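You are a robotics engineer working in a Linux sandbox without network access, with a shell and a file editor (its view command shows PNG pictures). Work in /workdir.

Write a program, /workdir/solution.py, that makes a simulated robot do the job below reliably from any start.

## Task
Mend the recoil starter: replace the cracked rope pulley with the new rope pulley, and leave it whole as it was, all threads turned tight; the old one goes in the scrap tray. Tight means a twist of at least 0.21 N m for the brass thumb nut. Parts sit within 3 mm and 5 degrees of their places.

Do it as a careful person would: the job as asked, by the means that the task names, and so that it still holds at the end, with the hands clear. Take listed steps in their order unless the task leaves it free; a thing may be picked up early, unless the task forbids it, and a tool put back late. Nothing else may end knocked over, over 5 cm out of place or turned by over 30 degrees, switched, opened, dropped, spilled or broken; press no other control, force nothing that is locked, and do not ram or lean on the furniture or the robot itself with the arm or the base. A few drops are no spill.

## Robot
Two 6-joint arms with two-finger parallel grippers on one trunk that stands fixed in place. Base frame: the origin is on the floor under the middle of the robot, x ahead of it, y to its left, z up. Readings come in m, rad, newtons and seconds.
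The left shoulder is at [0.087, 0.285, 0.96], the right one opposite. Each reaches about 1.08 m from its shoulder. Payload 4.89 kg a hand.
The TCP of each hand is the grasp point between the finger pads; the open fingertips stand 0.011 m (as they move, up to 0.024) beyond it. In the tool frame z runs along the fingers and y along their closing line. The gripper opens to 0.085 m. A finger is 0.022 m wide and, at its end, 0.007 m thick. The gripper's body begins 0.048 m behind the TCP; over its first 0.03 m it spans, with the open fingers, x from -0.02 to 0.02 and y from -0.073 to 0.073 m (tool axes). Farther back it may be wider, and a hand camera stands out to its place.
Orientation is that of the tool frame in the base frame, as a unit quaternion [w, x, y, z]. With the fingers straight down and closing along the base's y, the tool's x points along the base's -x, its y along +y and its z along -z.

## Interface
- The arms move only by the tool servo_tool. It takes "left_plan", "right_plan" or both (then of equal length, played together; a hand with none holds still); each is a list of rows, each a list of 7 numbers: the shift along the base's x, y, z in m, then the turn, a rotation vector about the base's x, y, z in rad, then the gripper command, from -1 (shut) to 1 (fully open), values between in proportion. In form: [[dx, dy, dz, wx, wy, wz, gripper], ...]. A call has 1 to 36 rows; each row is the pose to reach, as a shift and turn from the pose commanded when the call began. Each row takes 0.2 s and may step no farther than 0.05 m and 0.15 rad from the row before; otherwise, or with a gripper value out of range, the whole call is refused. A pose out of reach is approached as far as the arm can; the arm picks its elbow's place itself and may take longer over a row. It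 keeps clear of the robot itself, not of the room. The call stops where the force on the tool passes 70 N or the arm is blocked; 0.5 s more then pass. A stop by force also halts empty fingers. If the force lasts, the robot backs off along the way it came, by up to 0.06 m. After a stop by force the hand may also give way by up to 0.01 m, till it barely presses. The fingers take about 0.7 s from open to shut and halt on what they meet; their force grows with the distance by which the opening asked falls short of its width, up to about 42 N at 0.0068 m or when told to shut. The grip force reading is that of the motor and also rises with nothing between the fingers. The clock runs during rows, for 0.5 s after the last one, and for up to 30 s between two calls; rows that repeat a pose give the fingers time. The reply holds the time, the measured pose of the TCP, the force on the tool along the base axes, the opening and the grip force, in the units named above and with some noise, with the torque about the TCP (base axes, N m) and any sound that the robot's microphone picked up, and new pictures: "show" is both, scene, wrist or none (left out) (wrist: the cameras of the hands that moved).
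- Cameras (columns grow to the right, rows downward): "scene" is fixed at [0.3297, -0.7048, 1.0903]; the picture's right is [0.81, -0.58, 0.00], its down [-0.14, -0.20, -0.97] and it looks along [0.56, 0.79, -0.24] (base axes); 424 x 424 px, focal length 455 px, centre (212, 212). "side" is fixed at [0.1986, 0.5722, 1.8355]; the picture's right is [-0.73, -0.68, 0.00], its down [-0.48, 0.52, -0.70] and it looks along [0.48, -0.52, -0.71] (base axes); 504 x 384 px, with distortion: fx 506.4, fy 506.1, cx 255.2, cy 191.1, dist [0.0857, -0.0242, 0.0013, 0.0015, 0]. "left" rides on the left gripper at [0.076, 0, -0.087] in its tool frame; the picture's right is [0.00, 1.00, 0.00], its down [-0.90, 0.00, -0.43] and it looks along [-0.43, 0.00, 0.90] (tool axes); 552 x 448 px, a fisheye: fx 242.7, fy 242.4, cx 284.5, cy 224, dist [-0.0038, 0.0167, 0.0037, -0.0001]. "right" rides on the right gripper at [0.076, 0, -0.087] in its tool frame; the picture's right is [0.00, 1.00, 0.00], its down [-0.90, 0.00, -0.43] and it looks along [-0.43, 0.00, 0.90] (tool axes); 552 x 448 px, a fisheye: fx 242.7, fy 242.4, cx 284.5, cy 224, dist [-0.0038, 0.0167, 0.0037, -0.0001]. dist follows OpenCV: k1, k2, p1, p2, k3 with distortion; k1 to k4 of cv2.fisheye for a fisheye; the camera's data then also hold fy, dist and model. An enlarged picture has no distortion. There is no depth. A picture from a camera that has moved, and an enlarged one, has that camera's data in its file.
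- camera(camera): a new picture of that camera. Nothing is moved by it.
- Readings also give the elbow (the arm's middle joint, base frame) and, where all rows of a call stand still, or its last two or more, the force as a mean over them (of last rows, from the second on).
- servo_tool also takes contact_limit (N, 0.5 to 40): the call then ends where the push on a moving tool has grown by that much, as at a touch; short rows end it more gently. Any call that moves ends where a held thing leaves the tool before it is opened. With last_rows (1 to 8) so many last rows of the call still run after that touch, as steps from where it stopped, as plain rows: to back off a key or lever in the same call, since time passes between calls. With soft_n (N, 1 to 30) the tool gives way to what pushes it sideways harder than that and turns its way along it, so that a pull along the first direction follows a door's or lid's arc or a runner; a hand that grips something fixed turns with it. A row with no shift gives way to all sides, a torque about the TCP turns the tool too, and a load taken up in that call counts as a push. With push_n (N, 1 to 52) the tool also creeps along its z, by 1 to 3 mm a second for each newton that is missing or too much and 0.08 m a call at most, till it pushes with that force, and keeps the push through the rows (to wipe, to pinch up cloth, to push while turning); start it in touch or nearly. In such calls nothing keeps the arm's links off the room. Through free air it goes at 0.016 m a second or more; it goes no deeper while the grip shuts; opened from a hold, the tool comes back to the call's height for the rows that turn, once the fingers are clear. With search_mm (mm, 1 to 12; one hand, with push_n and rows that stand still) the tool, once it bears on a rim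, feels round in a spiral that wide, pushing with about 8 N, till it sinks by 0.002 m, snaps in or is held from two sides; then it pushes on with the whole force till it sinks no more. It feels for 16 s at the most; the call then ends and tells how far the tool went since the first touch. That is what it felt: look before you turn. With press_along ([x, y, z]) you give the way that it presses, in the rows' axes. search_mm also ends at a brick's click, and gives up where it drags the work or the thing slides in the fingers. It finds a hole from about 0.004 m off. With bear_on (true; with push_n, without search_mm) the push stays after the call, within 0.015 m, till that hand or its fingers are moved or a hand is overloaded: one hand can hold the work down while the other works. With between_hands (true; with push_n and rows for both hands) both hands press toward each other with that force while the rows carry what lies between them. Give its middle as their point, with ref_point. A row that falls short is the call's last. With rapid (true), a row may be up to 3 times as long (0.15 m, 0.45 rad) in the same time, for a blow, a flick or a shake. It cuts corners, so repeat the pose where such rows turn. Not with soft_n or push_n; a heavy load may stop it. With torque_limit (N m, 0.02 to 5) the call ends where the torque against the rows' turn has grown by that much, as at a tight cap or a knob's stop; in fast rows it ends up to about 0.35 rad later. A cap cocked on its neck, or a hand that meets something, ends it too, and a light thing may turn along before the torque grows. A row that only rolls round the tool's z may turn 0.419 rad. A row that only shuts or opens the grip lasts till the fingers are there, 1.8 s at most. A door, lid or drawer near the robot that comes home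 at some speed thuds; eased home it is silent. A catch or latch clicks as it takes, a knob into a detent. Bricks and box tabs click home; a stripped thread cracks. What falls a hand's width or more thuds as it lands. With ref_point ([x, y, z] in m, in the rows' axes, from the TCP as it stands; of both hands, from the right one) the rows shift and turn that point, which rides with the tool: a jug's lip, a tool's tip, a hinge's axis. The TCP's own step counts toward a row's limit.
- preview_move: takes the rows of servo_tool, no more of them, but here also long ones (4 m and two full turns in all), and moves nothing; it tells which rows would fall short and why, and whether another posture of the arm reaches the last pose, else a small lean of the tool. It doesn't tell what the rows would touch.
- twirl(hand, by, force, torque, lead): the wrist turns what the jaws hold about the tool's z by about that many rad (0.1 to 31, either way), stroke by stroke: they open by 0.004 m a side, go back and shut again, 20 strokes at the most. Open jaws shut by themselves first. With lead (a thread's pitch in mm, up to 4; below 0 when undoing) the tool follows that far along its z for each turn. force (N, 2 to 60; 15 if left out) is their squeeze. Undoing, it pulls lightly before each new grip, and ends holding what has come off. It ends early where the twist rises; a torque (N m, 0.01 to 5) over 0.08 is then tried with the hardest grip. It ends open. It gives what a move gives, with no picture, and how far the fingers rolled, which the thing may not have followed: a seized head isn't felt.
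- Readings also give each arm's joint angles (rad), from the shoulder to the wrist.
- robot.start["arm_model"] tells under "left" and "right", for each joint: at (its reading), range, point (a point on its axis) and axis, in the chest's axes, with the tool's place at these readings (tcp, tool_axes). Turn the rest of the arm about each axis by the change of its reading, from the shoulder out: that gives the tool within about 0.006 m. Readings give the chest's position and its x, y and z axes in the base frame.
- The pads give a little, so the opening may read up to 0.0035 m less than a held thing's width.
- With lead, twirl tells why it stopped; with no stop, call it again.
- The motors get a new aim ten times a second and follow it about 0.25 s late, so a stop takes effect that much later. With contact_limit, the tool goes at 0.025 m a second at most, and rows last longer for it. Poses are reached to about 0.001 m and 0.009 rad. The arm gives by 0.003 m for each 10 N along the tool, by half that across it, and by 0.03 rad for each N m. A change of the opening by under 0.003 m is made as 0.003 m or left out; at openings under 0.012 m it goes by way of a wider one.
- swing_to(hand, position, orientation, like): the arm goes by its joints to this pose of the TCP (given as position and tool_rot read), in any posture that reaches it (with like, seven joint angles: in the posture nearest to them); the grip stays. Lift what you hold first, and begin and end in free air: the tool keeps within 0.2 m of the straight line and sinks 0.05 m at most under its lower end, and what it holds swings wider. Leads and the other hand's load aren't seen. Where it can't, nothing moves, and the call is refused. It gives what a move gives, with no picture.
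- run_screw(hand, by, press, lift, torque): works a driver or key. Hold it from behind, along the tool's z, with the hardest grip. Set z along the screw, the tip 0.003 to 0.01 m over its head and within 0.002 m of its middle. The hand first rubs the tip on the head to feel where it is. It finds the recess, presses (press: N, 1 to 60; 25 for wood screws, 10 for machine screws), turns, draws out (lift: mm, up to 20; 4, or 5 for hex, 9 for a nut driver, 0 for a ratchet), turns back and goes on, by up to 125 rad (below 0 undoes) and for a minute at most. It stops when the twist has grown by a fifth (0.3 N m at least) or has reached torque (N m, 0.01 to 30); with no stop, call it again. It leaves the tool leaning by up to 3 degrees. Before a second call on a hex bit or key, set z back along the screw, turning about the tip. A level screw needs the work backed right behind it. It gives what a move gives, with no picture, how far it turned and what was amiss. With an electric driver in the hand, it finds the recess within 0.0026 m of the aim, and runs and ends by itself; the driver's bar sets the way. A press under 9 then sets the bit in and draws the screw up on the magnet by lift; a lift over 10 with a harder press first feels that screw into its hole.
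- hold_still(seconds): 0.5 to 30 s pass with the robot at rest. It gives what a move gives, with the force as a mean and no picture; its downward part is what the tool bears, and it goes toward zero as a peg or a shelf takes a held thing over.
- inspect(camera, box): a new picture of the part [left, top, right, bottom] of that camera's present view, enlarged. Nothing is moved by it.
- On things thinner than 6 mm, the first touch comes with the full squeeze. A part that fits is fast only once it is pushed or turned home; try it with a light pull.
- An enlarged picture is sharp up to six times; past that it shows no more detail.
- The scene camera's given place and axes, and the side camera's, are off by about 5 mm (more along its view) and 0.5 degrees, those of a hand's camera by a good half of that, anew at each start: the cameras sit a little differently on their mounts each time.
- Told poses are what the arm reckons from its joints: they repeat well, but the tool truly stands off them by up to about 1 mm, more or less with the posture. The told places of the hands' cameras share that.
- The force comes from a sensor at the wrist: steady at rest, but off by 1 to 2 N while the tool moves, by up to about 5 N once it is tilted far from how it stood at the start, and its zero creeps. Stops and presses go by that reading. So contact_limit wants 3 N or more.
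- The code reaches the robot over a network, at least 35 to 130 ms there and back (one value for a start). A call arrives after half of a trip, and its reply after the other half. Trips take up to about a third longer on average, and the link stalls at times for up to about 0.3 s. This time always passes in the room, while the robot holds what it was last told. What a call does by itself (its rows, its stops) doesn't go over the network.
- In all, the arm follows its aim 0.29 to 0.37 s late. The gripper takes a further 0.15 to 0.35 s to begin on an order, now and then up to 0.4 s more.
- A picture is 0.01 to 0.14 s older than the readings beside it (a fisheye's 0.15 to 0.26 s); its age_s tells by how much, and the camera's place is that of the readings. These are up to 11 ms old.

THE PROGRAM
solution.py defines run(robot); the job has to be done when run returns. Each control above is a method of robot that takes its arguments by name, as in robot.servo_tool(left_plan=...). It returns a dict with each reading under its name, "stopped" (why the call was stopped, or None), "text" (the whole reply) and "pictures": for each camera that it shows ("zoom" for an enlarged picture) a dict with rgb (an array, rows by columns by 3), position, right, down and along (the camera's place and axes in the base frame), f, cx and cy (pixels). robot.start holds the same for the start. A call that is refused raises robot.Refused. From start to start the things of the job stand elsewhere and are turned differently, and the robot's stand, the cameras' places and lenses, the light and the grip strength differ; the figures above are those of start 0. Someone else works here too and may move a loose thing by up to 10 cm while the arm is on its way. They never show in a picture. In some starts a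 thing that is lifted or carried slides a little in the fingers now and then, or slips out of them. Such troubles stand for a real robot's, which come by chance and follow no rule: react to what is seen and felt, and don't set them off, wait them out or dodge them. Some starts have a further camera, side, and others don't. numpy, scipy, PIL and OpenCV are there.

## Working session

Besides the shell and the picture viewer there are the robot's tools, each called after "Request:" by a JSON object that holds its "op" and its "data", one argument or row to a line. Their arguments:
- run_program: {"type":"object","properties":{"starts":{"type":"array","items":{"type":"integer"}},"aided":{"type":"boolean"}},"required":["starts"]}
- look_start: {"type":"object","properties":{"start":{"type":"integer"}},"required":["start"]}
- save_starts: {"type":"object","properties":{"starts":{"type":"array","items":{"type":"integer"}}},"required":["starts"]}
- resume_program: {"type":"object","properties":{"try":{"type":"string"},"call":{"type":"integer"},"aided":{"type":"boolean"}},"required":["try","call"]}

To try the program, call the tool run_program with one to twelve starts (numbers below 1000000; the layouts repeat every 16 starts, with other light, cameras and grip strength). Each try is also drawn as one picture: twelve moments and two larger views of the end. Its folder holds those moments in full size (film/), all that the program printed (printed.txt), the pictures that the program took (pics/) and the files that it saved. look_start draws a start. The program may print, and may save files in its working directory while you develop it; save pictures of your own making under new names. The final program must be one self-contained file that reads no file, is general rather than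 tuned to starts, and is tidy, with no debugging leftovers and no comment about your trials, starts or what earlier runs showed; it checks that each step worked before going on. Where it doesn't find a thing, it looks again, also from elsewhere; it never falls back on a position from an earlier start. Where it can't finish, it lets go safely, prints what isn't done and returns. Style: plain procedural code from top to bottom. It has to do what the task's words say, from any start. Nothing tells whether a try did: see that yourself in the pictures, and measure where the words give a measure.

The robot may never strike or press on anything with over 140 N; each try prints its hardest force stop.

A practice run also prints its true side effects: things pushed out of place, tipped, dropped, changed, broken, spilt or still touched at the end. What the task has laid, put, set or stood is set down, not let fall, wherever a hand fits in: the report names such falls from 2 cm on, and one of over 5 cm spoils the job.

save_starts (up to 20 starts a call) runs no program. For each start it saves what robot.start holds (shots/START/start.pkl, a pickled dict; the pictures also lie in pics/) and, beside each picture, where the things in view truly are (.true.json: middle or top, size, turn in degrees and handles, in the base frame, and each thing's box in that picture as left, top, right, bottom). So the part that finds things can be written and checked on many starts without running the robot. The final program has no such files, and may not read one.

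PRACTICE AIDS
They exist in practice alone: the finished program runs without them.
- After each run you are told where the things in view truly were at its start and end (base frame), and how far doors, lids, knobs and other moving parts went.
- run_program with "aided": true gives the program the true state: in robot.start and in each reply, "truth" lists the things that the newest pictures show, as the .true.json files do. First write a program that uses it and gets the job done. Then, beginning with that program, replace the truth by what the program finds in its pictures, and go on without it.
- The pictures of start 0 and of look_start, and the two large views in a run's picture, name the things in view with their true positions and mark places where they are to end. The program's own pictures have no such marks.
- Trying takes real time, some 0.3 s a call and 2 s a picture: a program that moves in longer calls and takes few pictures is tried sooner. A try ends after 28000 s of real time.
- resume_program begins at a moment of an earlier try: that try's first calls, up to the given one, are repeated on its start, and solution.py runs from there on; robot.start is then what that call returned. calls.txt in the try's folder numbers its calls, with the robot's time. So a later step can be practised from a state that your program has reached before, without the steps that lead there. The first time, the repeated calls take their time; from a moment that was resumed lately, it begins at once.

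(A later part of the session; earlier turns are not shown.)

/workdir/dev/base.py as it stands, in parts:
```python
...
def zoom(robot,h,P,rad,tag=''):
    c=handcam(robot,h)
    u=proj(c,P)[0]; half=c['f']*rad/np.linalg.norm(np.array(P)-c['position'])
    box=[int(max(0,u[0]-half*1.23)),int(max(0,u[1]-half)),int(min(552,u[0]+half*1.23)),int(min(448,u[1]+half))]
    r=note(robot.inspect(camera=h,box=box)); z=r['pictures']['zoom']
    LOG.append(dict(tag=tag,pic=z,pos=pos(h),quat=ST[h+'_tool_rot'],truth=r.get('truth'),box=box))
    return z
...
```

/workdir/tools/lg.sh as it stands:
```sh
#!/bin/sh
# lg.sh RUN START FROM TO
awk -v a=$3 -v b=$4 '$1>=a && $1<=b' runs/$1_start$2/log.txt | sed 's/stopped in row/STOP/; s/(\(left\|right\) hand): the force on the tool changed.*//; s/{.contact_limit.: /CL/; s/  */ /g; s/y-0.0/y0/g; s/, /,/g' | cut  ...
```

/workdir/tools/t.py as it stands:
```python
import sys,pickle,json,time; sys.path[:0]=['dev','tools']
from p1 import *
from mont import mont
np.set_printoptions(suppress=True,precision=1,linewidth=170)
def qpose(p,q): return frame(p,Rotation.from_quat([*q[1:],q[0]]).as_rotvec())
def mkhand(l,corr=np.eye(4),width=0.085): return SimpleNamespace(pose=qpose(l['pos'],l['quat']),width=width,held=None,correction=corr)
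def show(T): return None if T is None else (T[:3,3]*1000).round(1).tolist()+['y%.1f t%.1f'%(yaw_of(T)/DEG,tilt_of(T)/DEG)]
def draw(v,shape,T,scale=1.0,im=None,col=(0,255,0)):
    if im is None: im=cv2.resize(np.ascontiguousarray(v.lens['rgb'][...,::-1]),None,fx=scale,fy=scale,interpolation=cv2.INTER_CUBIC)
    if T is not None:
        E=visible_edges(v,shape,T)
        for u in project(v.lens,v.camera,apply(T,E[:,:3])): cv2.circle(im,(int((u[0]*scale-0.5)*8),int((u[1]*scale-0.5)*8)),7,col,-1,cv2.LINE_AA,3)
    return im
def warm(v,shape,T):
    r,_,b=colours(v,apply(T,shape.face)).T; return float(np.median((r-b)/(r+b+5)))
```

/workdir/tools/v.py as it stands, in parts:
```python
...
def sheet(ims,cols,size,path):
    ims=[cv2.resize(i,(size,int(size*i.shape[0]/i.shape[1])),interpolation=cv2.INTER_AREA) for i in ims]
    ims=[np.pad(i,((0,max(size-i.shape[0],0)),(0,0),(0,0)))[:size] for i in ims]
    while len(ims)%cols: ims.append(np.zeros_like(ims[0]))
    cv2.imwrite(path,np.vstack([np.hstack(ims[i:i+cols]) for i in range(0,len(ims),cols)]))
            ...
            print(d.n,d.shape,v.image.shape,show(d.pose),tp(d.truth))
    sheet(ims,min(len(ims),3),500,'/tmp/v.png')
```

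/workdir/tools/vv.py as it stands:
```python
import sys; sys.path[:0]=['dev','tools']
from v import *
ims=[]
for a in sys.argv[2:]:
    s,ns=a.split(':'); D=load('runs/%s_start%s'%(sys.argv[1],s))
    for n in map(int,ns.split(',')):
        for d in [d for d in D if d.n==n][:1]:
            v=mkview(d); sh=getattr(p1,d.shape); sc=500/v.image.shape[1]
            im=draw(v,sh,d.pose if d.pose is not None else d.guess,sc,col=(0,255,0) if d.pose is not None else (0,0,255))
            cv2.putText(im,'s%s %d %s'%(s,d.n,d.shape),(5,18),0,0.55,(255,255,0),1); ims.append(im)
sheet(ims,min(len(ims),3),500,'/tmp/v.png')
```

View /workdir/runs/024_start102/film.png

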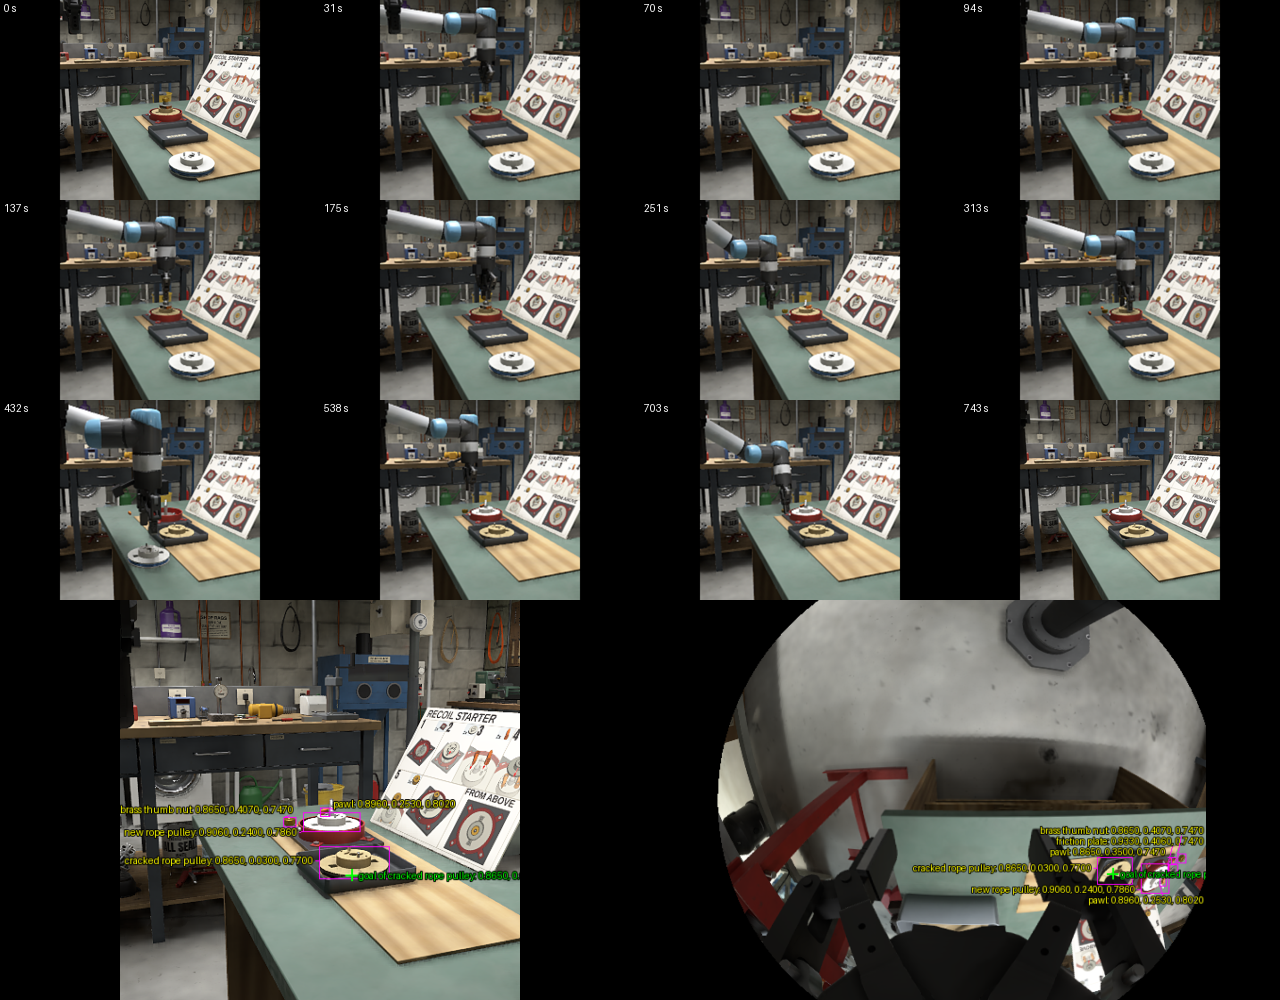

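```bash
cd /workdir && ls runs/024_start102/pics | tail -50 | tr '\n' ' '; sed -n '325,345p' runs/024_start102/calls.txt | cut -c1-220; tools/lg.sh 023 21 182 270
```

```text
349_zoom.json 349_zoom.png 357_zoom.json 357_zoom.png 360_zoom.json 360_zoom.png 362_zoom.json 362_zoom.png 366_zoom.json 366_zoom.png 374_zoom.json 374_zoom.png 377_zoom.json 377_zoom.png 379_zoom.json 379_zoom.png 383_zoom.json 383_zoom.png 391_zoom.json 391_zoom.png 393_zoom.json 393_zoom.png 396_zoom.json 396_zoom.png 400_zoom.json 400_zoom.png 408_zoom.json 408_zoom.png 410_zoom.json 410_zoom.png 412_zoom.json 412_zoom.png 417_zoom.json 417_zoom.png 425_zoom.json 425_zoom.png 427_zoom.json 427_zoom.png 429_zoom.json 429_zoom.png 433_zoom.json 433_zoom.png 442_zoom.json 442_zoom.png 444_zoom.json 444_zoom.png 446_zoom.json 446_zoom.png 450_zoom.json 450_zoom.png 325 585.3 s servo_tool
326 587.4 s servo_tool
327 589.4 s servo_tool
328 591.1 s servo_tool
329 591.1 s inspect
330 598.4 s servo_tool
331 598.5 s inspect
332 602.7 s servo_tool
333 602.7 s inspect
334 605.5 s servo_tool
335 606.8 s servo_tool
336 609.5 s servo_tool
337 609.5 s inspect
338 611.3 s servo_tool
339 613.7 s servo_tool
340 615.2 s servo_tool
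341 616.8 s servo_tool
342 618.9 s servo_tool
343 620.8 s servo_tool
344 622.5 s servo_tool
345 622.6 s inspect
182 329.7 . l (897.1 253.5 865.1 y-62.1 t0.1) w32.8 F [0.2,-0.4,-0.7] Tz -0.01 j-1.04 CL6.0} 
182 329.7 !! INJECTED DROP near pawl row 6 of 15
184 334.3 . l (825.7 353.7 813.0 y-19.1 t0.4) w43.2 F [0.0,-0.4,0.2] Tz 0.01 j-0.42 
184 334.3 ! TROUBLE carry dropped for the test
184 334.3 ! TROUBLE park dropped for the test
184 334.3 > free_hand left
185 335.8 . l (825.8 353.6 812.9 y-19.2 t0.4) w55.1 F [0.2,-0.2,0.2] Tz 0.0 j-0.43 
186 337.5 . l (825.8 353.5 876.0 y-19.2 t0.2) w55.1 F [0.1,0.0,-0.1] Tz -0.01 j-0.42 
186 337.5 > free_hand right
186 337.5 > take left near pawl
186 337.5 > reach_for left near pawl 
186 337.5 > search left near pawl 
187 339.4 . l (825.8 353.6 955.4 y-19.2 t0.2) w55.1 F [0.3,0.1,-0.5] Tz -0.02 j-0.42 
188 341.1 . l (745.7 353.8 995.7 y0.3 t11.3) w55.1 F [-0.2,-0.3,-0.4] Tz 0.0 j-0.10 
189 341.1 recognise PAWL_UPSIDE_DOWN (898.9 327.8 745.6 y140.3 t0.0) s0.63 true (915 226 797 y28 t0)
190 351.5 . l (898.9 327.8 890.3 y0.2 t0.3) w55.1 F [-0.6,0.0,0.0] Tz -0.01 j-0.04 
191 351.5 recognise PAWL_UPSIDE_DOWN (898.9 327.8 745.6 y140.3 t0.0) s0.00 true (915 226 797 y28 t0)
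192 355.5 . l (898.9 327.7 970.8 y0.2 t0.3) w55.1 F [0.0,-0.2,-0.2] Tz 0.0 j-0.04 
193 358.0 . l (745.7 503.9 995.7 y0 t11.3) w55.1 F [0.2,-0.9,-0.3] Tz 0.01 j-0.33 
194 358.0 recognise PAWL_UPSIDE_DOWN (904.3 276.5 825.6 y71.4 t0.0) s0.71 true (915 226 797 y28 t0)
195 367.9 . l (904.3 276.0 970.7 y-0.1 t0.3) w55.1 F [-0.1,0.4,0.3] Tz 0.02 j0.01 
196 367.9 recognise PAWL_UPSIDE_DOWN (904.3 276.5 825.6 y71.4 t0.0) s0.00 true (915 226 797 y28 t0)
197 371.4 . l (904.2 276.4 995.8 y-0.1 t0.2) w55.1 F [0.1,0.2,-0.5] Tz -0.01 j0.01 
198 373.6 . l (745.6 204.1 996.0 y0 t11.5) w55.1 F [-0.3,0.0,-0.1] Tz -0.01 j0.12 
199 373.6 recognise PAWL_ON_SIDE (839.4 251.5 767.5 y77.6 t19.6) s0.63 true (915 226 797 y28 t0)
200 383.5 . l (839.5 252.2 912.1 y-0.1 t0.2) w55.1 F [0.2,-0.2,0.1] Tz -0.01 j0.04 
201 383.5 recognise PAWL_ON_SIDE (846.5 230.3 755.3 y-77.8 t25.7) s0.51 true (915 226 797 y28 t0)
202 387.7 . l (839.4 252.1 992.3 y-0.1 t0.2) w55.1 F [-0.2,-0.1,-0.8] Tz -0.03 j0.04 
203 390.2 . l (625.8 353.8 995.5 y-0.3 t11.4) w55.1 F [0.0,-0.8,-0.1] Tz -0.01 j-0.13 
204 390.2 recognise PAWL (882.0 272.2 825.6 y100.0 t0.0) s0.57 true (915 226 797 y28 t0)
205 399.8 . l (882.3 271.9 970.3 y-0.1 t0.0) w55.1 F [0.1,-0.3,0.1] Tz -0.02 j0.02 
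206 399.8 recognise PAWL (882.0 272.2 825.6 y100.0 t0.0) s0.00 true (915 226 797 y28 t0)
207 403.4 . l (882.3 271.8 995.7 y-0.1 t0.0) w55.1 F [0.0,-0.1,-0.3] Tz -0.02 j0.02 
208 405.8 . l (826.2 454.6 996.0 y0.2 t11.5) w55.1 F [-0.3,-0.9,-0.4] Tz 0.01 j-0.23 
209 405.8 recognise PAWL_UPSIDE_DOWN (918.7 266.4 824.1 y69.2 t13.6) s0.68 true (915 226 797 y28 t0)
210 415.3 . l (918.7 266.3 968.6 y0.3 t0.2) w55.1 F [-0.4,0.4,-0.1] Tz 0.0 j0.03 
211 415.3 recognise PAWL_UPSIDE_DOWN (918.7 266.4 824.1 y69.2 t13.6) s0.00 true (915 226 797 y28 t0)
212 418.8 . l (918.6 266.5 995.6 y0.3 t0.2) w55.1 F [0.0,0.0,-0.3] Tz 0.0 j0.03 
213 420.5 . l (825.7 254.1 995.9 y-0.1 t11.5) w55.1 F [0.4,0.4,-0.1] Tz -0.04 j0.04 
214 420.5 recognise PAWL_UPSIDE_DOWN (894.4 330.8 748.9 y143.8 t0.0) s0.68 true (915 226 797 y28 t0)
215 430.8 . l (894.1 330.8 894.7 y-0.1 t0.1) w55.1 F [0.1,0.2,0.0] Tz 0.0 j-0.06 
216 430.8 recognise PAWL_ON_SIDE (893.3 326.4 752.7 y-51.0 t25.2) s0.59 true (915 226 797 y28 t0)
217 435.4 . l (892.8 333.9 836.7 y44.4 t25.4) w55.1 F [1.0,-0.1,0.1] Tz -0.07 j0.52 
218 435.4 locate PAWL_ON_SIDE guess (893.3 326.4 752.7 y-51.0 t25.2) -> (892.9 325.9 753.7 y-63.4 t39.6) s0.82 true (915 226 797 y28 t0)
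219 437.9 . l (892.9 333.8 836.8 y44.2 t25.4) w44.5 F [0.9,0.2,-0.1] Tz -0.06 j0.52 
220 439.8 . l (887.5 339.2 819.0 y38.5 t39.2) w44.5 F [1.1,-0.3,-0.4] Tz -0.1 j0.26 
221 442.2 . l (887.8 340.1 781.9 y38.6 t39.8) w44.5 F [0.4,0.6,-0.1] Tz -0.13 j0.25 CL3.0} STOP 10 
222 443.9 . l (887.6 340.0 834.6 y38.6 t39.7) w44.5 F [0.7,-0.4,-1.4] Tz -0.09 j0.25 
223 445.7 . l (887.9 340.0 834.9 y-73.5 t39.8) w44.5 F [1.1,-0.4,-0.6] Tz -0.13 j-1.53 
224 447.2 . l (889.0 344.9 830.3 y-63.4 t39.5) w44.5 F [0.5,-0.7,-0.7] Tz -0.04 j-1.32 
225 447.2 locate PAWL_ON_SIDE guess (892.9 325.9 753.7 y-63.4 t39.6) -> (893.5 324.7 754.7 y-65.0 t39.6) s0.77 true (915 226 797 y28 t0)
226 449.4 . l (889.1 344.9 830.3 y-63.5 t39.6) w24.4 F [0.7,-0.4,-0.5] Tz -0.05 j-1.32 
227 450.7 . l (890.0 343.8 816.7 y-65.1 t39.6) w24.4 F [0.7,-0.3,-0.1] Tz -0.08 j-1.35 
228 453.7 . l (889.5 344.2 772.9 y-65.1 t39.6) w24.4 F [0.8,0.3,0.0] Tz -0.09 j-1.35 CL3.0} STOP 12 
229 453.7 locate PAWL_ON_SIDE guess (893.5 324.7 754.7 y-65.0 t39.6) -> (893.4 323.9 755.4 y-65.7 t39.6) s0.74 true (915 226 797 y28 t0)
230 455.4 . l (889.4 344.0 772.9 y-65.7 t39.6) w24.4 F [0.0,2.5,2.1] Tz -0.06 j-1.36 
230 455.4 > close_on left near pawl
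231 456.9 . l (889.9 344.5 773.3 y-65.6 t39.3) w11.2 F [2.6,3.6,1.7] Tz -0.1 j-1.36 
231 456.9 > tip_over left
231 456.9 > park left
231 456.9 > carry left 
232 460.6 . l (889.6 343.1 835.5 y-65.7 t39.6) w11.2 F [0.8,-0.4,-1.1] Tz -0.1 j-1.36 CL6.0} 
233 462.5 . l (889.5 343.2 835.2 y57.4 t39.6) w11.2 F [1.0,-0.3,-0.7] Tz -0.09 j0.56 
234 465.2 . l (790.1 394.8 792.7 y45.2 t0.4) w11.2 F [0.4,0.0,0.2] Tz 0.01 j0.64 
234 465.2 > lower_onto left 
235 465.2 locate PAWL_ON_SIDE guess (793.8 398.0 765.6 y45.2 t0.4) -> None s0.00 true (915 226 797 y28 t0)
235 465.2 ! TROUBLE lower_onto the near pawl is not where it should be
235 465.2 ! TROUBLE park the near pawl is not where it should be
235 465.2 ! TROUBLE take the near pawl is not where it should be
235 465.2 > free_hand left
235 465.2 > park left
235 465.2 > carry left 
236 467.0 . l (790.3 394.7 790.7 y44.7 t0.3) w11.2 F [0.5,0.0,0.3] Tz 0.0 j0.63 
236 467.0 > lower_onto left 
237 467.0 locate PAWL_ON_SIDE guess (794.0 398.1 763.6 y44.7 t0.1) -> None s0.00 true (915 226 797 y28 t0)
237 467.0 ! TROUBLE lower_onto the near pawl is not where it should be
237 467.0 ! TROUBLE park the near pawl is not where it should be
237 467.0 > park left
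237 467.0 > carry left 
238 468.7 . l (790.3 394.7 790.7 y44.7 t0.3) w11.2 F [0.5,0.1,0.1] Tz 0.01 j0.63 
238 468.7 > lower_onto left 
239 468.7 locate PAWL_ON_SIDE guess (794.0 398.1 763.6 y44.7 t0.1) -> None s0.00 true (915 226 797 y28 t0)
239 468.7 ! TROUBLE lower_onto the near pawl is not where it should be
239 468.7 ! TROUBLE park the near pawl is not where it should be
240 471.1 . l (790.1 394.6 767.0 y44.7 t0.3) w11.2 F [0.0,-0.3,2.4] Tz 0.02 j0.63 CL3.0} STOP 7 
241 472.8 . l (790.1 394.6 767.0 y44.7 t0.3) w40.3 F [0.4,-0.7,0.6] Tz 0.01 j0.63 
242 474.9 . l (790.0 394.6 876.0 y44.7 t0.3) w40.3 F [0.0,-0.4,-0.1] Tz -0.03 j0.63 
242 474.9 > free_hand right
242 474.9 > take left near pawl
242 474.9 > reach_for left near pawl 
242 474.9 > search left near pawl 
243 476.9 . l (789.9 394.5 955.6 y44.7 t0.3) w40.3 F [0.3,0.0,-0.2] Tz 0.0 j0.63 
244 479.1 . l (713.6 398.1 995.5 y0.3 t11.5) w40.3 F [0.5,-0.2,-0.4] Tz -0.03 j-0.18 
245 479.1 recognise PAWL_ON_SIDE (797.3 398.4 732.6 y44.7 t0.0) s0.74 true (915 226 797 y28 t0)
246 488.6 . l (797.5 398.1 877.4 y0.2 t0.3) w40.3 F [0.0,0.1,-0.2] Tz -0.01 j-0.15 
247 488.6 recognise PAWL_ON_SIDE (792.2 398.0 743.7 y44.7 t0.0) s0.90 true (915 226 797 y28 t0)
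248 492.4 . l (797.4 398.2 877.7 y134.4 t0.0) w40.3 F [0.5,-0.1,0.3] Tz 0.0 j2.19 
249 493.9 . l (795.6 394.4 827.6 y134.8 t0.2) w40.3 F [0.2,-0.2,0.6] Tz 0.01 j2.20 
250 493.9 locate PAWL_ON_SIDE guess (792.2 398.0 743.7 y44.7 t0.0) -> (793.5 398.2 739.5 y45.0 t0.0) s0.91 true (915 226 797 y28 t0)
251 496.3 . l (795.6 394.4 827.6 y134.8 t0.1) w44.5 F [0.4,-0.2,0.4] Tz 0.01 j2.20 
252 497.6 . l (796.9 394.4 809.0 y134.8 t0.2) w44.5 F [0.0,0.0,0.5] Tz 0.02 j2.20 
253 500.5 . l (797.4 394.3 764.1 y134.8 t0.1) w44.5 F [-0.1,-0.1,0.5] Tz 0.0 j2.20 CL3.0} 
254 500.5 locate PAWL_ON_SIDE guess (793.5 398.2 739.5 y45.0 t0.0) -> (793.1 398.1 739.5 y45.1 t0.0) s0.82 true (915 226 797 y28 t0)
255 502.3 . l (796.2 394.5 764.3 y135.3 t0.1) w44.5 F [0.2,-0.1,0.6] Tz 0.01 j2.21 
255 502.3 > close_on left near pawl
256 504.6 . l (796.2 394.4 764.3 y135.3 t0.1) w32.5 F [0.3,-0.1,0.5] Tz 0.01 j2.21 
256 504.6 > tip_over left
256 504.6 > carry left 
257 506.7 . l (796.6 394.6 787.6 y135.3 t0.1) w32.5 F [0.4,-0.3,-0.9] Tz -0.01 j2.21 CL6.0} 
258 509.0 . l (778.0 414.0 788.5 y90.2 t0.1) w32.5 F [0.4,-0.6,0.0] Tz -0.02 j1.40 
259 509.0 locate PAWL_ON_SIDE guess (778.4 418.8 763.7 y-0.1 t0.0) -> (778.6 419.9 763.7 y-0.6 t0.0) s0.68 true (915 226 797 y28 t0)
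260 510.7 . l (778.0 414.3 799.8 y90.2 t0.1) w32.5 F [0.2,-0.2,-0.5] Tz 0.0 j1.40 
261 513.6 . l (777.3 433.8 800.4 y89.7 t65.8) w32.5 F [1.0,0.4,-0.2] Tz -0.13 j0.64 
262 516.1 . l (777.3 433.7 767.8 y89.7 t65.8) w32.5 F [1.2,0.4,0.0] Tz -0.14 j0.64 CL3.0} 
263 518.1 . l (777.8 433.6 759.6 y89.8 t65.9) w32.5 F [1.1,0.4,0.8] Tz -0.15 j0.64 CL3.0} STOP 7 
264 519.6 . l (777.8 433.6 759.6 y89.7 t65.8) w43.9 F [1.2,0.3,0.3] Tz -0.16 j0.64 
265 522.5 . l (777.9 417.8 859.3 y90.0 t0.5) w43.9 F [0.4,-0.1,-0.2] Tz -0.01 j1.38 
265 522.5 > reach_for left near pawl 
265 522.5 > search left near pawl 
266 524.4 . l (777.7 417.9 939.7 y90.0 t0.5) w43.9 F [0.0,-0.6,-0.6] Tz 0.02 j1.38 
267 525.9 . l (777.8 417.9 939.8 y-0.1 t0.3) w43.9 F [0.2,-0.4,-0.3] Tz 0.0 j-0.19 
268 527.6 . l (698.0 413.5 995.4 y-0.1 t11.5) w43.9 F [0.2,-0.2,0.0] Tz -0.01 j-0.21 
269 527.6 recognise PAWL_UPSIDE_DOWN (780.8 422.0 735.9 y-4.8 t0.0) s0.91 true (915 226 797 y28 t0)
270 537.1 . l (781.1 422.4 880.2 y-0.1 t0.1) w43.9 F [0.0,-0.4,0.1] Tz 0.01 j-0.19 
```

```bash
cd /workdir && export OMP_NUM_THREADS=1 && ls runs/024_start102/pics | grep png | tail -42 | tr '\n' ' '; python3 - <<'E'
import sys; sys.path[:0]=['dev','tools']
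from v import *
import glob
fs=sorted(glob.glob('runs/024_start102/pics/*zoom.png'))[-36:-24]
ims=[]
for f in fs:
    im=cv2.imread(f); cv2.putText(im,f.split('/')[-1],(5,25),0,0.9,(255,255,0),2); ims.append(im)
sheet(ims,4,380,'/tmp/v.png')
E
```

```text
282_zoom.png 287_zoom.png 288_zoom.png 296_zoom.png 298_zoom.png 300_zoom.png 304_zoom.png 310_zoom.png 311_zoom.png 312_zoom.png 319_zoom.png 322_zoom.png 325_zoom.png 329_zoom.png 340_zoom.png 343_zoom.png 345_zoom.png 349_zoom.png 357_zoom.png 360_zoom.png 362_zoom.png 366_zoom.png 374_zoom.png 377_zoom.png 379_zoom.png 383_zoom.png 391_zoom.png 393_zoom.png 396_zoom.png 400_zoom.png 408_zoom.png 410_zoom.png 412_zoom.png 417_zoom.png 425_zoom.png 427_zoom.png 429_zoom.png 433_zoom.png 442_zoom.png 444_zoom.png 446_zoom.png 450_zoom.png 
```

View /tmp/v.png

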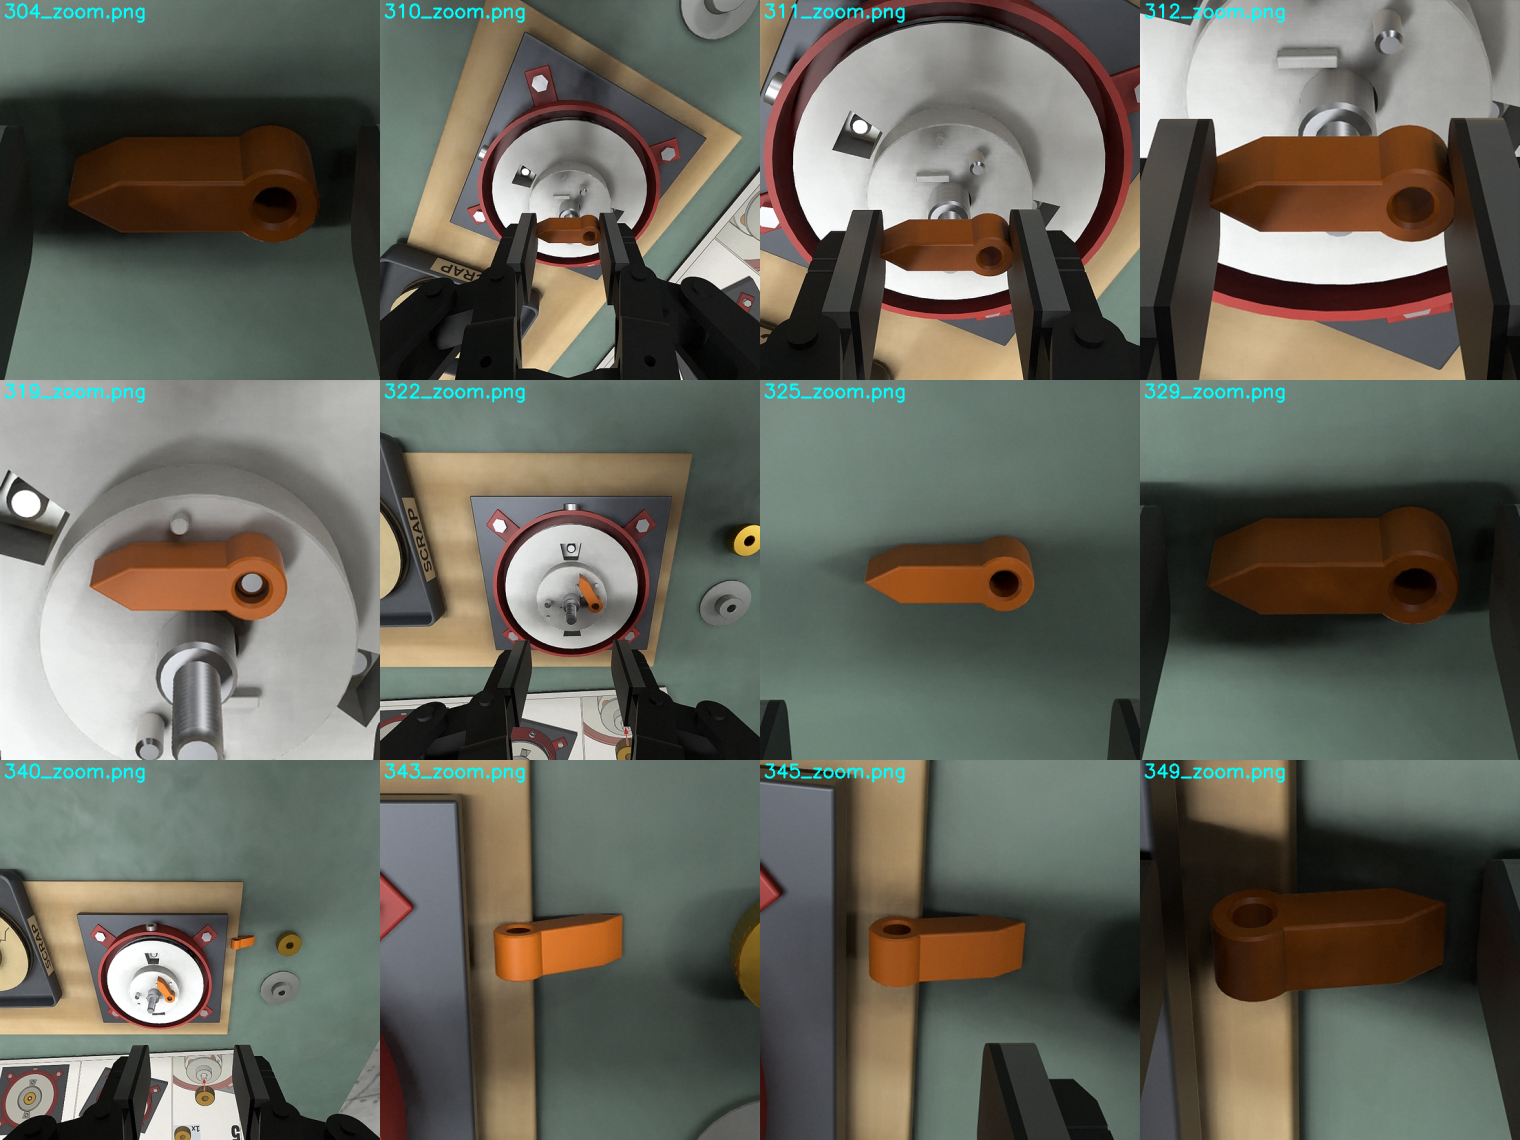

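```bash
cd /workdir && tools/lg.sh 023 21 270 382 150 | grep -v "^[0-9]* [0-9.]* \. .*w[0-9.]* F.*j[-0-9.]* $" | sed 's/true (915.*//' | head -70; echo; tools/lg.sh 023 28 170 225 150 | grep -v "^[0-9]* [0-9.]* \. .*w[0-9.]* F.*j[-0-9.]* $" | head -50
```

```text
271 537.1 recognise PAWL_UPSIDE_DOWN (778.4 422.2 739.8 y-4.6 t0.0) s0.97 
274 541.9 locate PAWL_UPSIDE_DOWN guess (778.4 422.2 739.8 y-4.6 t0.0) -> (778.5 422.3 739.8 y-4.6 t0.0) s0.97 
277 548.1 . l (778.2 417.1 766.0 y85.6 t0.1) w43.9 F [0.1,-0.4,0.3] Tz 0.01 j1.31 CL3.0} 
278 548.1 locate PAWL_UPSIDE_DOWN guess (778.5 422.3 739.8 y-4.6 t0.0) -> None s0.00 
278 548.1 ! TROUBLE reach_for it is no longer between the fingers
278 548.1 ! TROUBLE take it is no longer between the fingers
278 548.1 > free_hand left
280 552.1 > free_hand right
280 552.1 > take left near pawl
280 552.1 > reach_for left near pawl 
280 552.1 > search left near pawl 
284 557.2 recognise PAWL_UPSIDE_DOWN (780.5 422.1 735.7 y-4.7 t0.0) s0.90 
286 566.5 recognise PAWL_UPSIDE_DOWN (778.4 422.2 739.9 y-4.6 t0.0) s0.97 
289 571.3 locate PAWL_UPSIDE_DOWN guess (778.4 422.2 739.9 y-4.6 t0.0) -> (778.9 421.9 739.9 y-4.6 t0.0) s0.97 
292 577.6 . l (778.7 416.5 765.6 y85.4 t0.2) w43.9 F [0.0,-0.4,0.6] Tz 0.02 j1.31 CL3.0} 
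293 577.6 locate PAWL_UPSIDE_DOWN guess (778.9 421.9 739.9 y-4.6 t0.0) -> None s0.00 
293 577.6 ! TROUBLE reach_for it is no longer between the fingers
293 577.6 ! TROUBLE take it is no longer between the fingers
293 577.6 > free_hand left
295 581.9 > free_hand right
295 581.9 > take left near pawl
295 581.9 > reach_for left near pawl 
295 581.9 > search left near pawl 
299 587.0 recognise PAWL_UPSIDE_DOWN (780.3 421.9 736.3 y-4.6 t0.0) s0.91 
301 596.5 recognise PAWL_UPSIDE_DOWN (778.4 422.0 740.1 y-4.6 t0.0) s0.97 
304 601.5 locate PAWL_UPSIDE_DOWN guess (778.4 422.0 740.1 y-4.6 t0.0) -> (778.5 422.1 740.1 y-4.6 t0.0) s0.97 
307 607.8 . l (778.1 417.0 765.7 y85.4 t0.2) w43.9 F [0.4,-0.2,0.3] Tz 0.04 j1.31 CL3.0} 
308 607.8 locate PAWL_UPSIDE_DOWN guess (778.5 422.1 740.1 y-4.6 t0.0) -> (778.7 421.9 740.1 y-5.1 t0.0) s0.91 
309 609.6 > close_on left near pawl
310 611.9 > tip_over left
310 611.9 > carry left 
311 614.0 . l (777.9 416.9 789.6 y84.9 t0.2) w32.8 F [-0.3,-0.2,-0.8] Tz 0.0 j1.30 CL6.0} 
313 615.3 locate PAWL_UPSIDE_DOWN guess (778.1 418.7 763.5 y-0.1 t0.0) -> None s0.00 
313 615.3 ! TROUBLE tip_over the near pawl is not where it should be
313 615.3 ! TROUBLE take the near pawl is not where it should be
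313 615.3 > free_hand left
313 615.3 > park left
313 615.3 > carry left 
314 618.0 > lower_onto left 
315 618.0 locate PAWL_UPSIDE_DOWN guess (793.8 397.9 763.7 y-44.7 t0.1) -> (794.2 398.0 763.7 y-43.8 t0.1) s0.84 
316 620.4 . l (789.5 394.7 773.9 y44.3 t0.3) w32.8 F [0.3,-0.4,0.1] Tz 0.01 j0.62 CL3.0} 
317 622.4 . l (790.3 394.3 765.9 y44.3 t0.1) w32.8 F [0.1,-0.2,1.4] Tz -0.01 j0.62 CL3.0} STOP 7 
317 622.4 > release left 
320 625.6 locate PAWL_UPSIDE_DOWN guess (794.2 397.7 739.6 y-44.8 t0.0) -> (794.2 398.2 739.6 y-45.0 t0.0) s0.95 
322 628.9 > free_hand right
322 628.9 > take left near pawl
322 628.9 > reach_for left near pawl 
324 630.5 locate PAWL_UPSIDE_DOWN guess (794.2 398.2 739.6 y-45.0 t0.0) -> (794.0 398.4 739.6 y-45.0 t0.0) s0.95 
327 636.8 . l (790.4 395.0 765.5 y44.8 t0.1) w44.5 F [0.2,-0.3,0.0] Tz 0.04 j0.63 CL3.0} 
328 636.8 locate PAWL_UPSIDE_DOWN guess (794.0 398.4 739.6 y-45.0 t0.0) -> (794.4 398.2 739.6 y-44.9 t0.0) s0.86 
329 638.6 > close_on left near pawl
330 640.9 > tip_over left
330 640.9 > carry left 
331 643.0 . l (790.4 394.6 789.5 y45.3 t0.4) w32.8 F [0.1,-0.2,-0.6] Tz 0.01 j0.64 CL6.0} 
333 645.3 locate PAWL_UPSIDE_DOWN guess (778.0 418.3 763.7 y-0.1 t0.2) -> None s0.00 
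333 645.3 ! TROUBLE tip_over the near pawl is not where it should be
333 645.3 ! TROUBLE take the near pawl is not where it should be
333 645.3 > free_hand left
333 645.3 > park left
333 645.3 > carry left 
334 648.0 > lower_onto left 
335 648.0 locate PAWL_UPSIDE_DOWN guess (794.0 398.1 763.6 y-45.1 t0.0) -> (793.9 398.3 763.6 y-45.3 t0.0) s0.84 
336 650.3 . l (790.1 394.5 774.0 y45.1 t0.3) w32.8 F [0.0,-0.1,-0.1] Tz 0.03 j0.64 CL3.0} 
337 652.3 . l (790.3 394.7 765.6 y45.1 t0.3) w32.8 F [0.1,-0.2,0.8] Tz 0.0 j0.64 CL3.0} STOP 7 
337 652.3 > release left 
340 655.5 locate PAWL_UPSIDE_DOWN guess (794.2 398.3 739.6 y-45.2 t0.0) -> (793.9 398.0 739.6 y-45.2 t0.0) s0.95 
342 659.3 > free_hand right
342 659.3 > take left near pawl
342 659.3 > reach_for left near pawl 
344 660.8 locate PAWL_UPSIDE_DOWN guess (793.9 398.0 739.6 y-45.2 t0.0) -> (793.8 397.8 739.6 y-45.2 t0.0) s0.95 

170 309.3 . l (845.7 154.2 866.1 y-62.0 t0.1) w32.8 F [0.2,0.5,0.1] Tz -0.03 j-0.92 CL6.0} 
170 309.3 !! INJECTED DROP near pawl row 1 of 15
172 312.8 ! TROUBLE carry dropped for the test
172 312.8 ! TROUBLE park dropped for the test
172 312.8 > free_hand left
174 315.8 > free_hand right
174 315.8 > take left near pawl
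174 315.8 > reach_for left near pawl 
174 315.8 > search left near pawl 
177 320.0 recognise PAWL_ON_SIDE (849.6 325.1 733.4 y-1.6 t0.0) s0.69 true (864 126 797 y28 t0) (846 322 738 y-1 t90)
179 330.6 recognise PAWL_ON_SIDE (843.7 322.3 746.0 y-1.2 t0.0) s0.92 true (864 126 797 y28 t0) (846 322 738 y-1 t90)
182 335.8 locate PAWL_ON_SIDE guess (843.7 322.3 746.0 y-1.2 t0.0) -> (845.5 322.1 740.4 y-0.8 t0.0) s0.93 true (846 322 738 y-1 t90)
185 341.7 . l (845.5 317.1 777.2 y89.0 t0.1) w44.4 F [-0.1,0.2,1.4] Tz -0.01 j1.51 CL3.0} STOP 10 
189 346.0 locate PAWL_ON_SIDE guess (845.5 322.1 740.4 y-0.8 t0.0) -> (845.3 322.4 740.4 y-1.2 t0.0) s0.86 true (846 322 738 y-1 t90)
192 352.6 . l (840.7 322.3 766.0 y-1.3 t0.3) w24.4 F [-0.2,-0.2,0.4] Tz -0.02 j-0.07 CL3.0} 
193 352.6 locate PAWL_ON_SIDE guess (845.3 322.4 740.4 y-1.2 t0.0) -> (845.2 322.2 740.4 y-1.3 t0.0) s0.85 true (846 322 738 y-1 t90)
194 354.3 > close_on left near pawl
195 355.9 > tip_over left
195 355.9 > park left
195 355.9 > carry left 
196 358.0 . l (840.3 322.5 789.5 y-1.3 t0.4) w11.2 F [0.7,0.1,-0.6] Tz -0.05 j-0.07 CL6.0} 
197 360.3 > lower_onto left 
198 360.3 locate PAWL_ON_SIDE guess (882.8 318.0 763.9 y44.9 t0.3) -> (882.5 318.4 763.9 y45.4 t0.3) s0.70 true (883 319 762 y45 t90)
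199 362.6 . l (880.2 315.0 773.6 y44.5 t0.3) w11.2 F [-0.2,-0.3,0.2] Tz -0.01 j0.74 CL3.0} 
200 364.5 . l (880.1 314.5 765.6 y44.5 t0.5) w11.2 F [0.8,-1.0,0.7] Tz 0.0 j0.74 CL3.0} STOP 7 
200 364.5 > release left 
203 367.6 locate PAWL_ON_SIDE guess (882.9 318.1 740.1 y44.9 t0.0) -> (881.7 316.6 745.4 y44.3 t0.0) s0.90 true (884 318 738 y44 t90)
203 367.6 > reach_for left near pawl 
207 372.2 locate PAWL_ON_SIDE guess (881.7 316.6 745.4 y44.3 t0.0) -> (883.9 318.3 740.2 y44.6 t0.0) s0.91 true (884 318 738 y44 t90)
210 379.0 . l (887.3 314.7 764.7 y134.4 t0.4) w44.9 F [0.4,-1.0,0.0] Tz 0.0 j2.31 CL3.0} 
211 379.0 locate PAWL_ON_SIDE guess (883.9 318.3 740.2 y44.6 t0.0) -> None s0.00 true (884 318 738 y44 t90)
211 379.0 ! TROUBLE reach_for it is no longer between the fingers
211 379.0 ! TROUBLE take it is no longer between the fingers
211 379.0 > free_hand left
213 383.1 > free_hand right
213 383.1 > take left near pawl
213 383.1 > reach_for left near pawl 
215 384.6 locate PAWL_ON_SIDE guess (883.9 318.3 740.2 y44.6 t0.0) -> (884.0 318.0 740.2 y44.5 t0.0) s0.91 true (884 318 738 y44 t90)
218 391.0 . l (887.5 314.2 765.1 y134.4 t0.3) w44.4 F [0.1,-0.6,0.5] Tz 0.01 j2.31 CL3.0} 
219 391.0 locate PAWL_ON_SIDE guess (884.0 318.0 740.2 y44.5 t0.0) -> None s0.00 true (884 318 738 y44 t90)
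219 391.0 ! TROUBLE reach_for it is no longer between the fingers
219 391.0 ! TROUBLE take it is no longer between the fingers
219 391.0 > free_hand left
221 395.0 > free_hand right
221 395.0 > take left near pawl
221 395.0 > reach_for left near pawl 
223 396.4 locate PAWL_ON_SIDE guess (884.0 318.0 740.2 y44.5 t0.0) -> (883.8 318.1 740.2 y44.5 t0.0) s0.92 true (884 318 738 y44 t90)
```

```bash
cd /workdir && export OMP_NUM_THREADS=1 && python3 tools/vv.py 023 21:216,218,229,235,247,250,254,259,271
```

```text
(no output)
```

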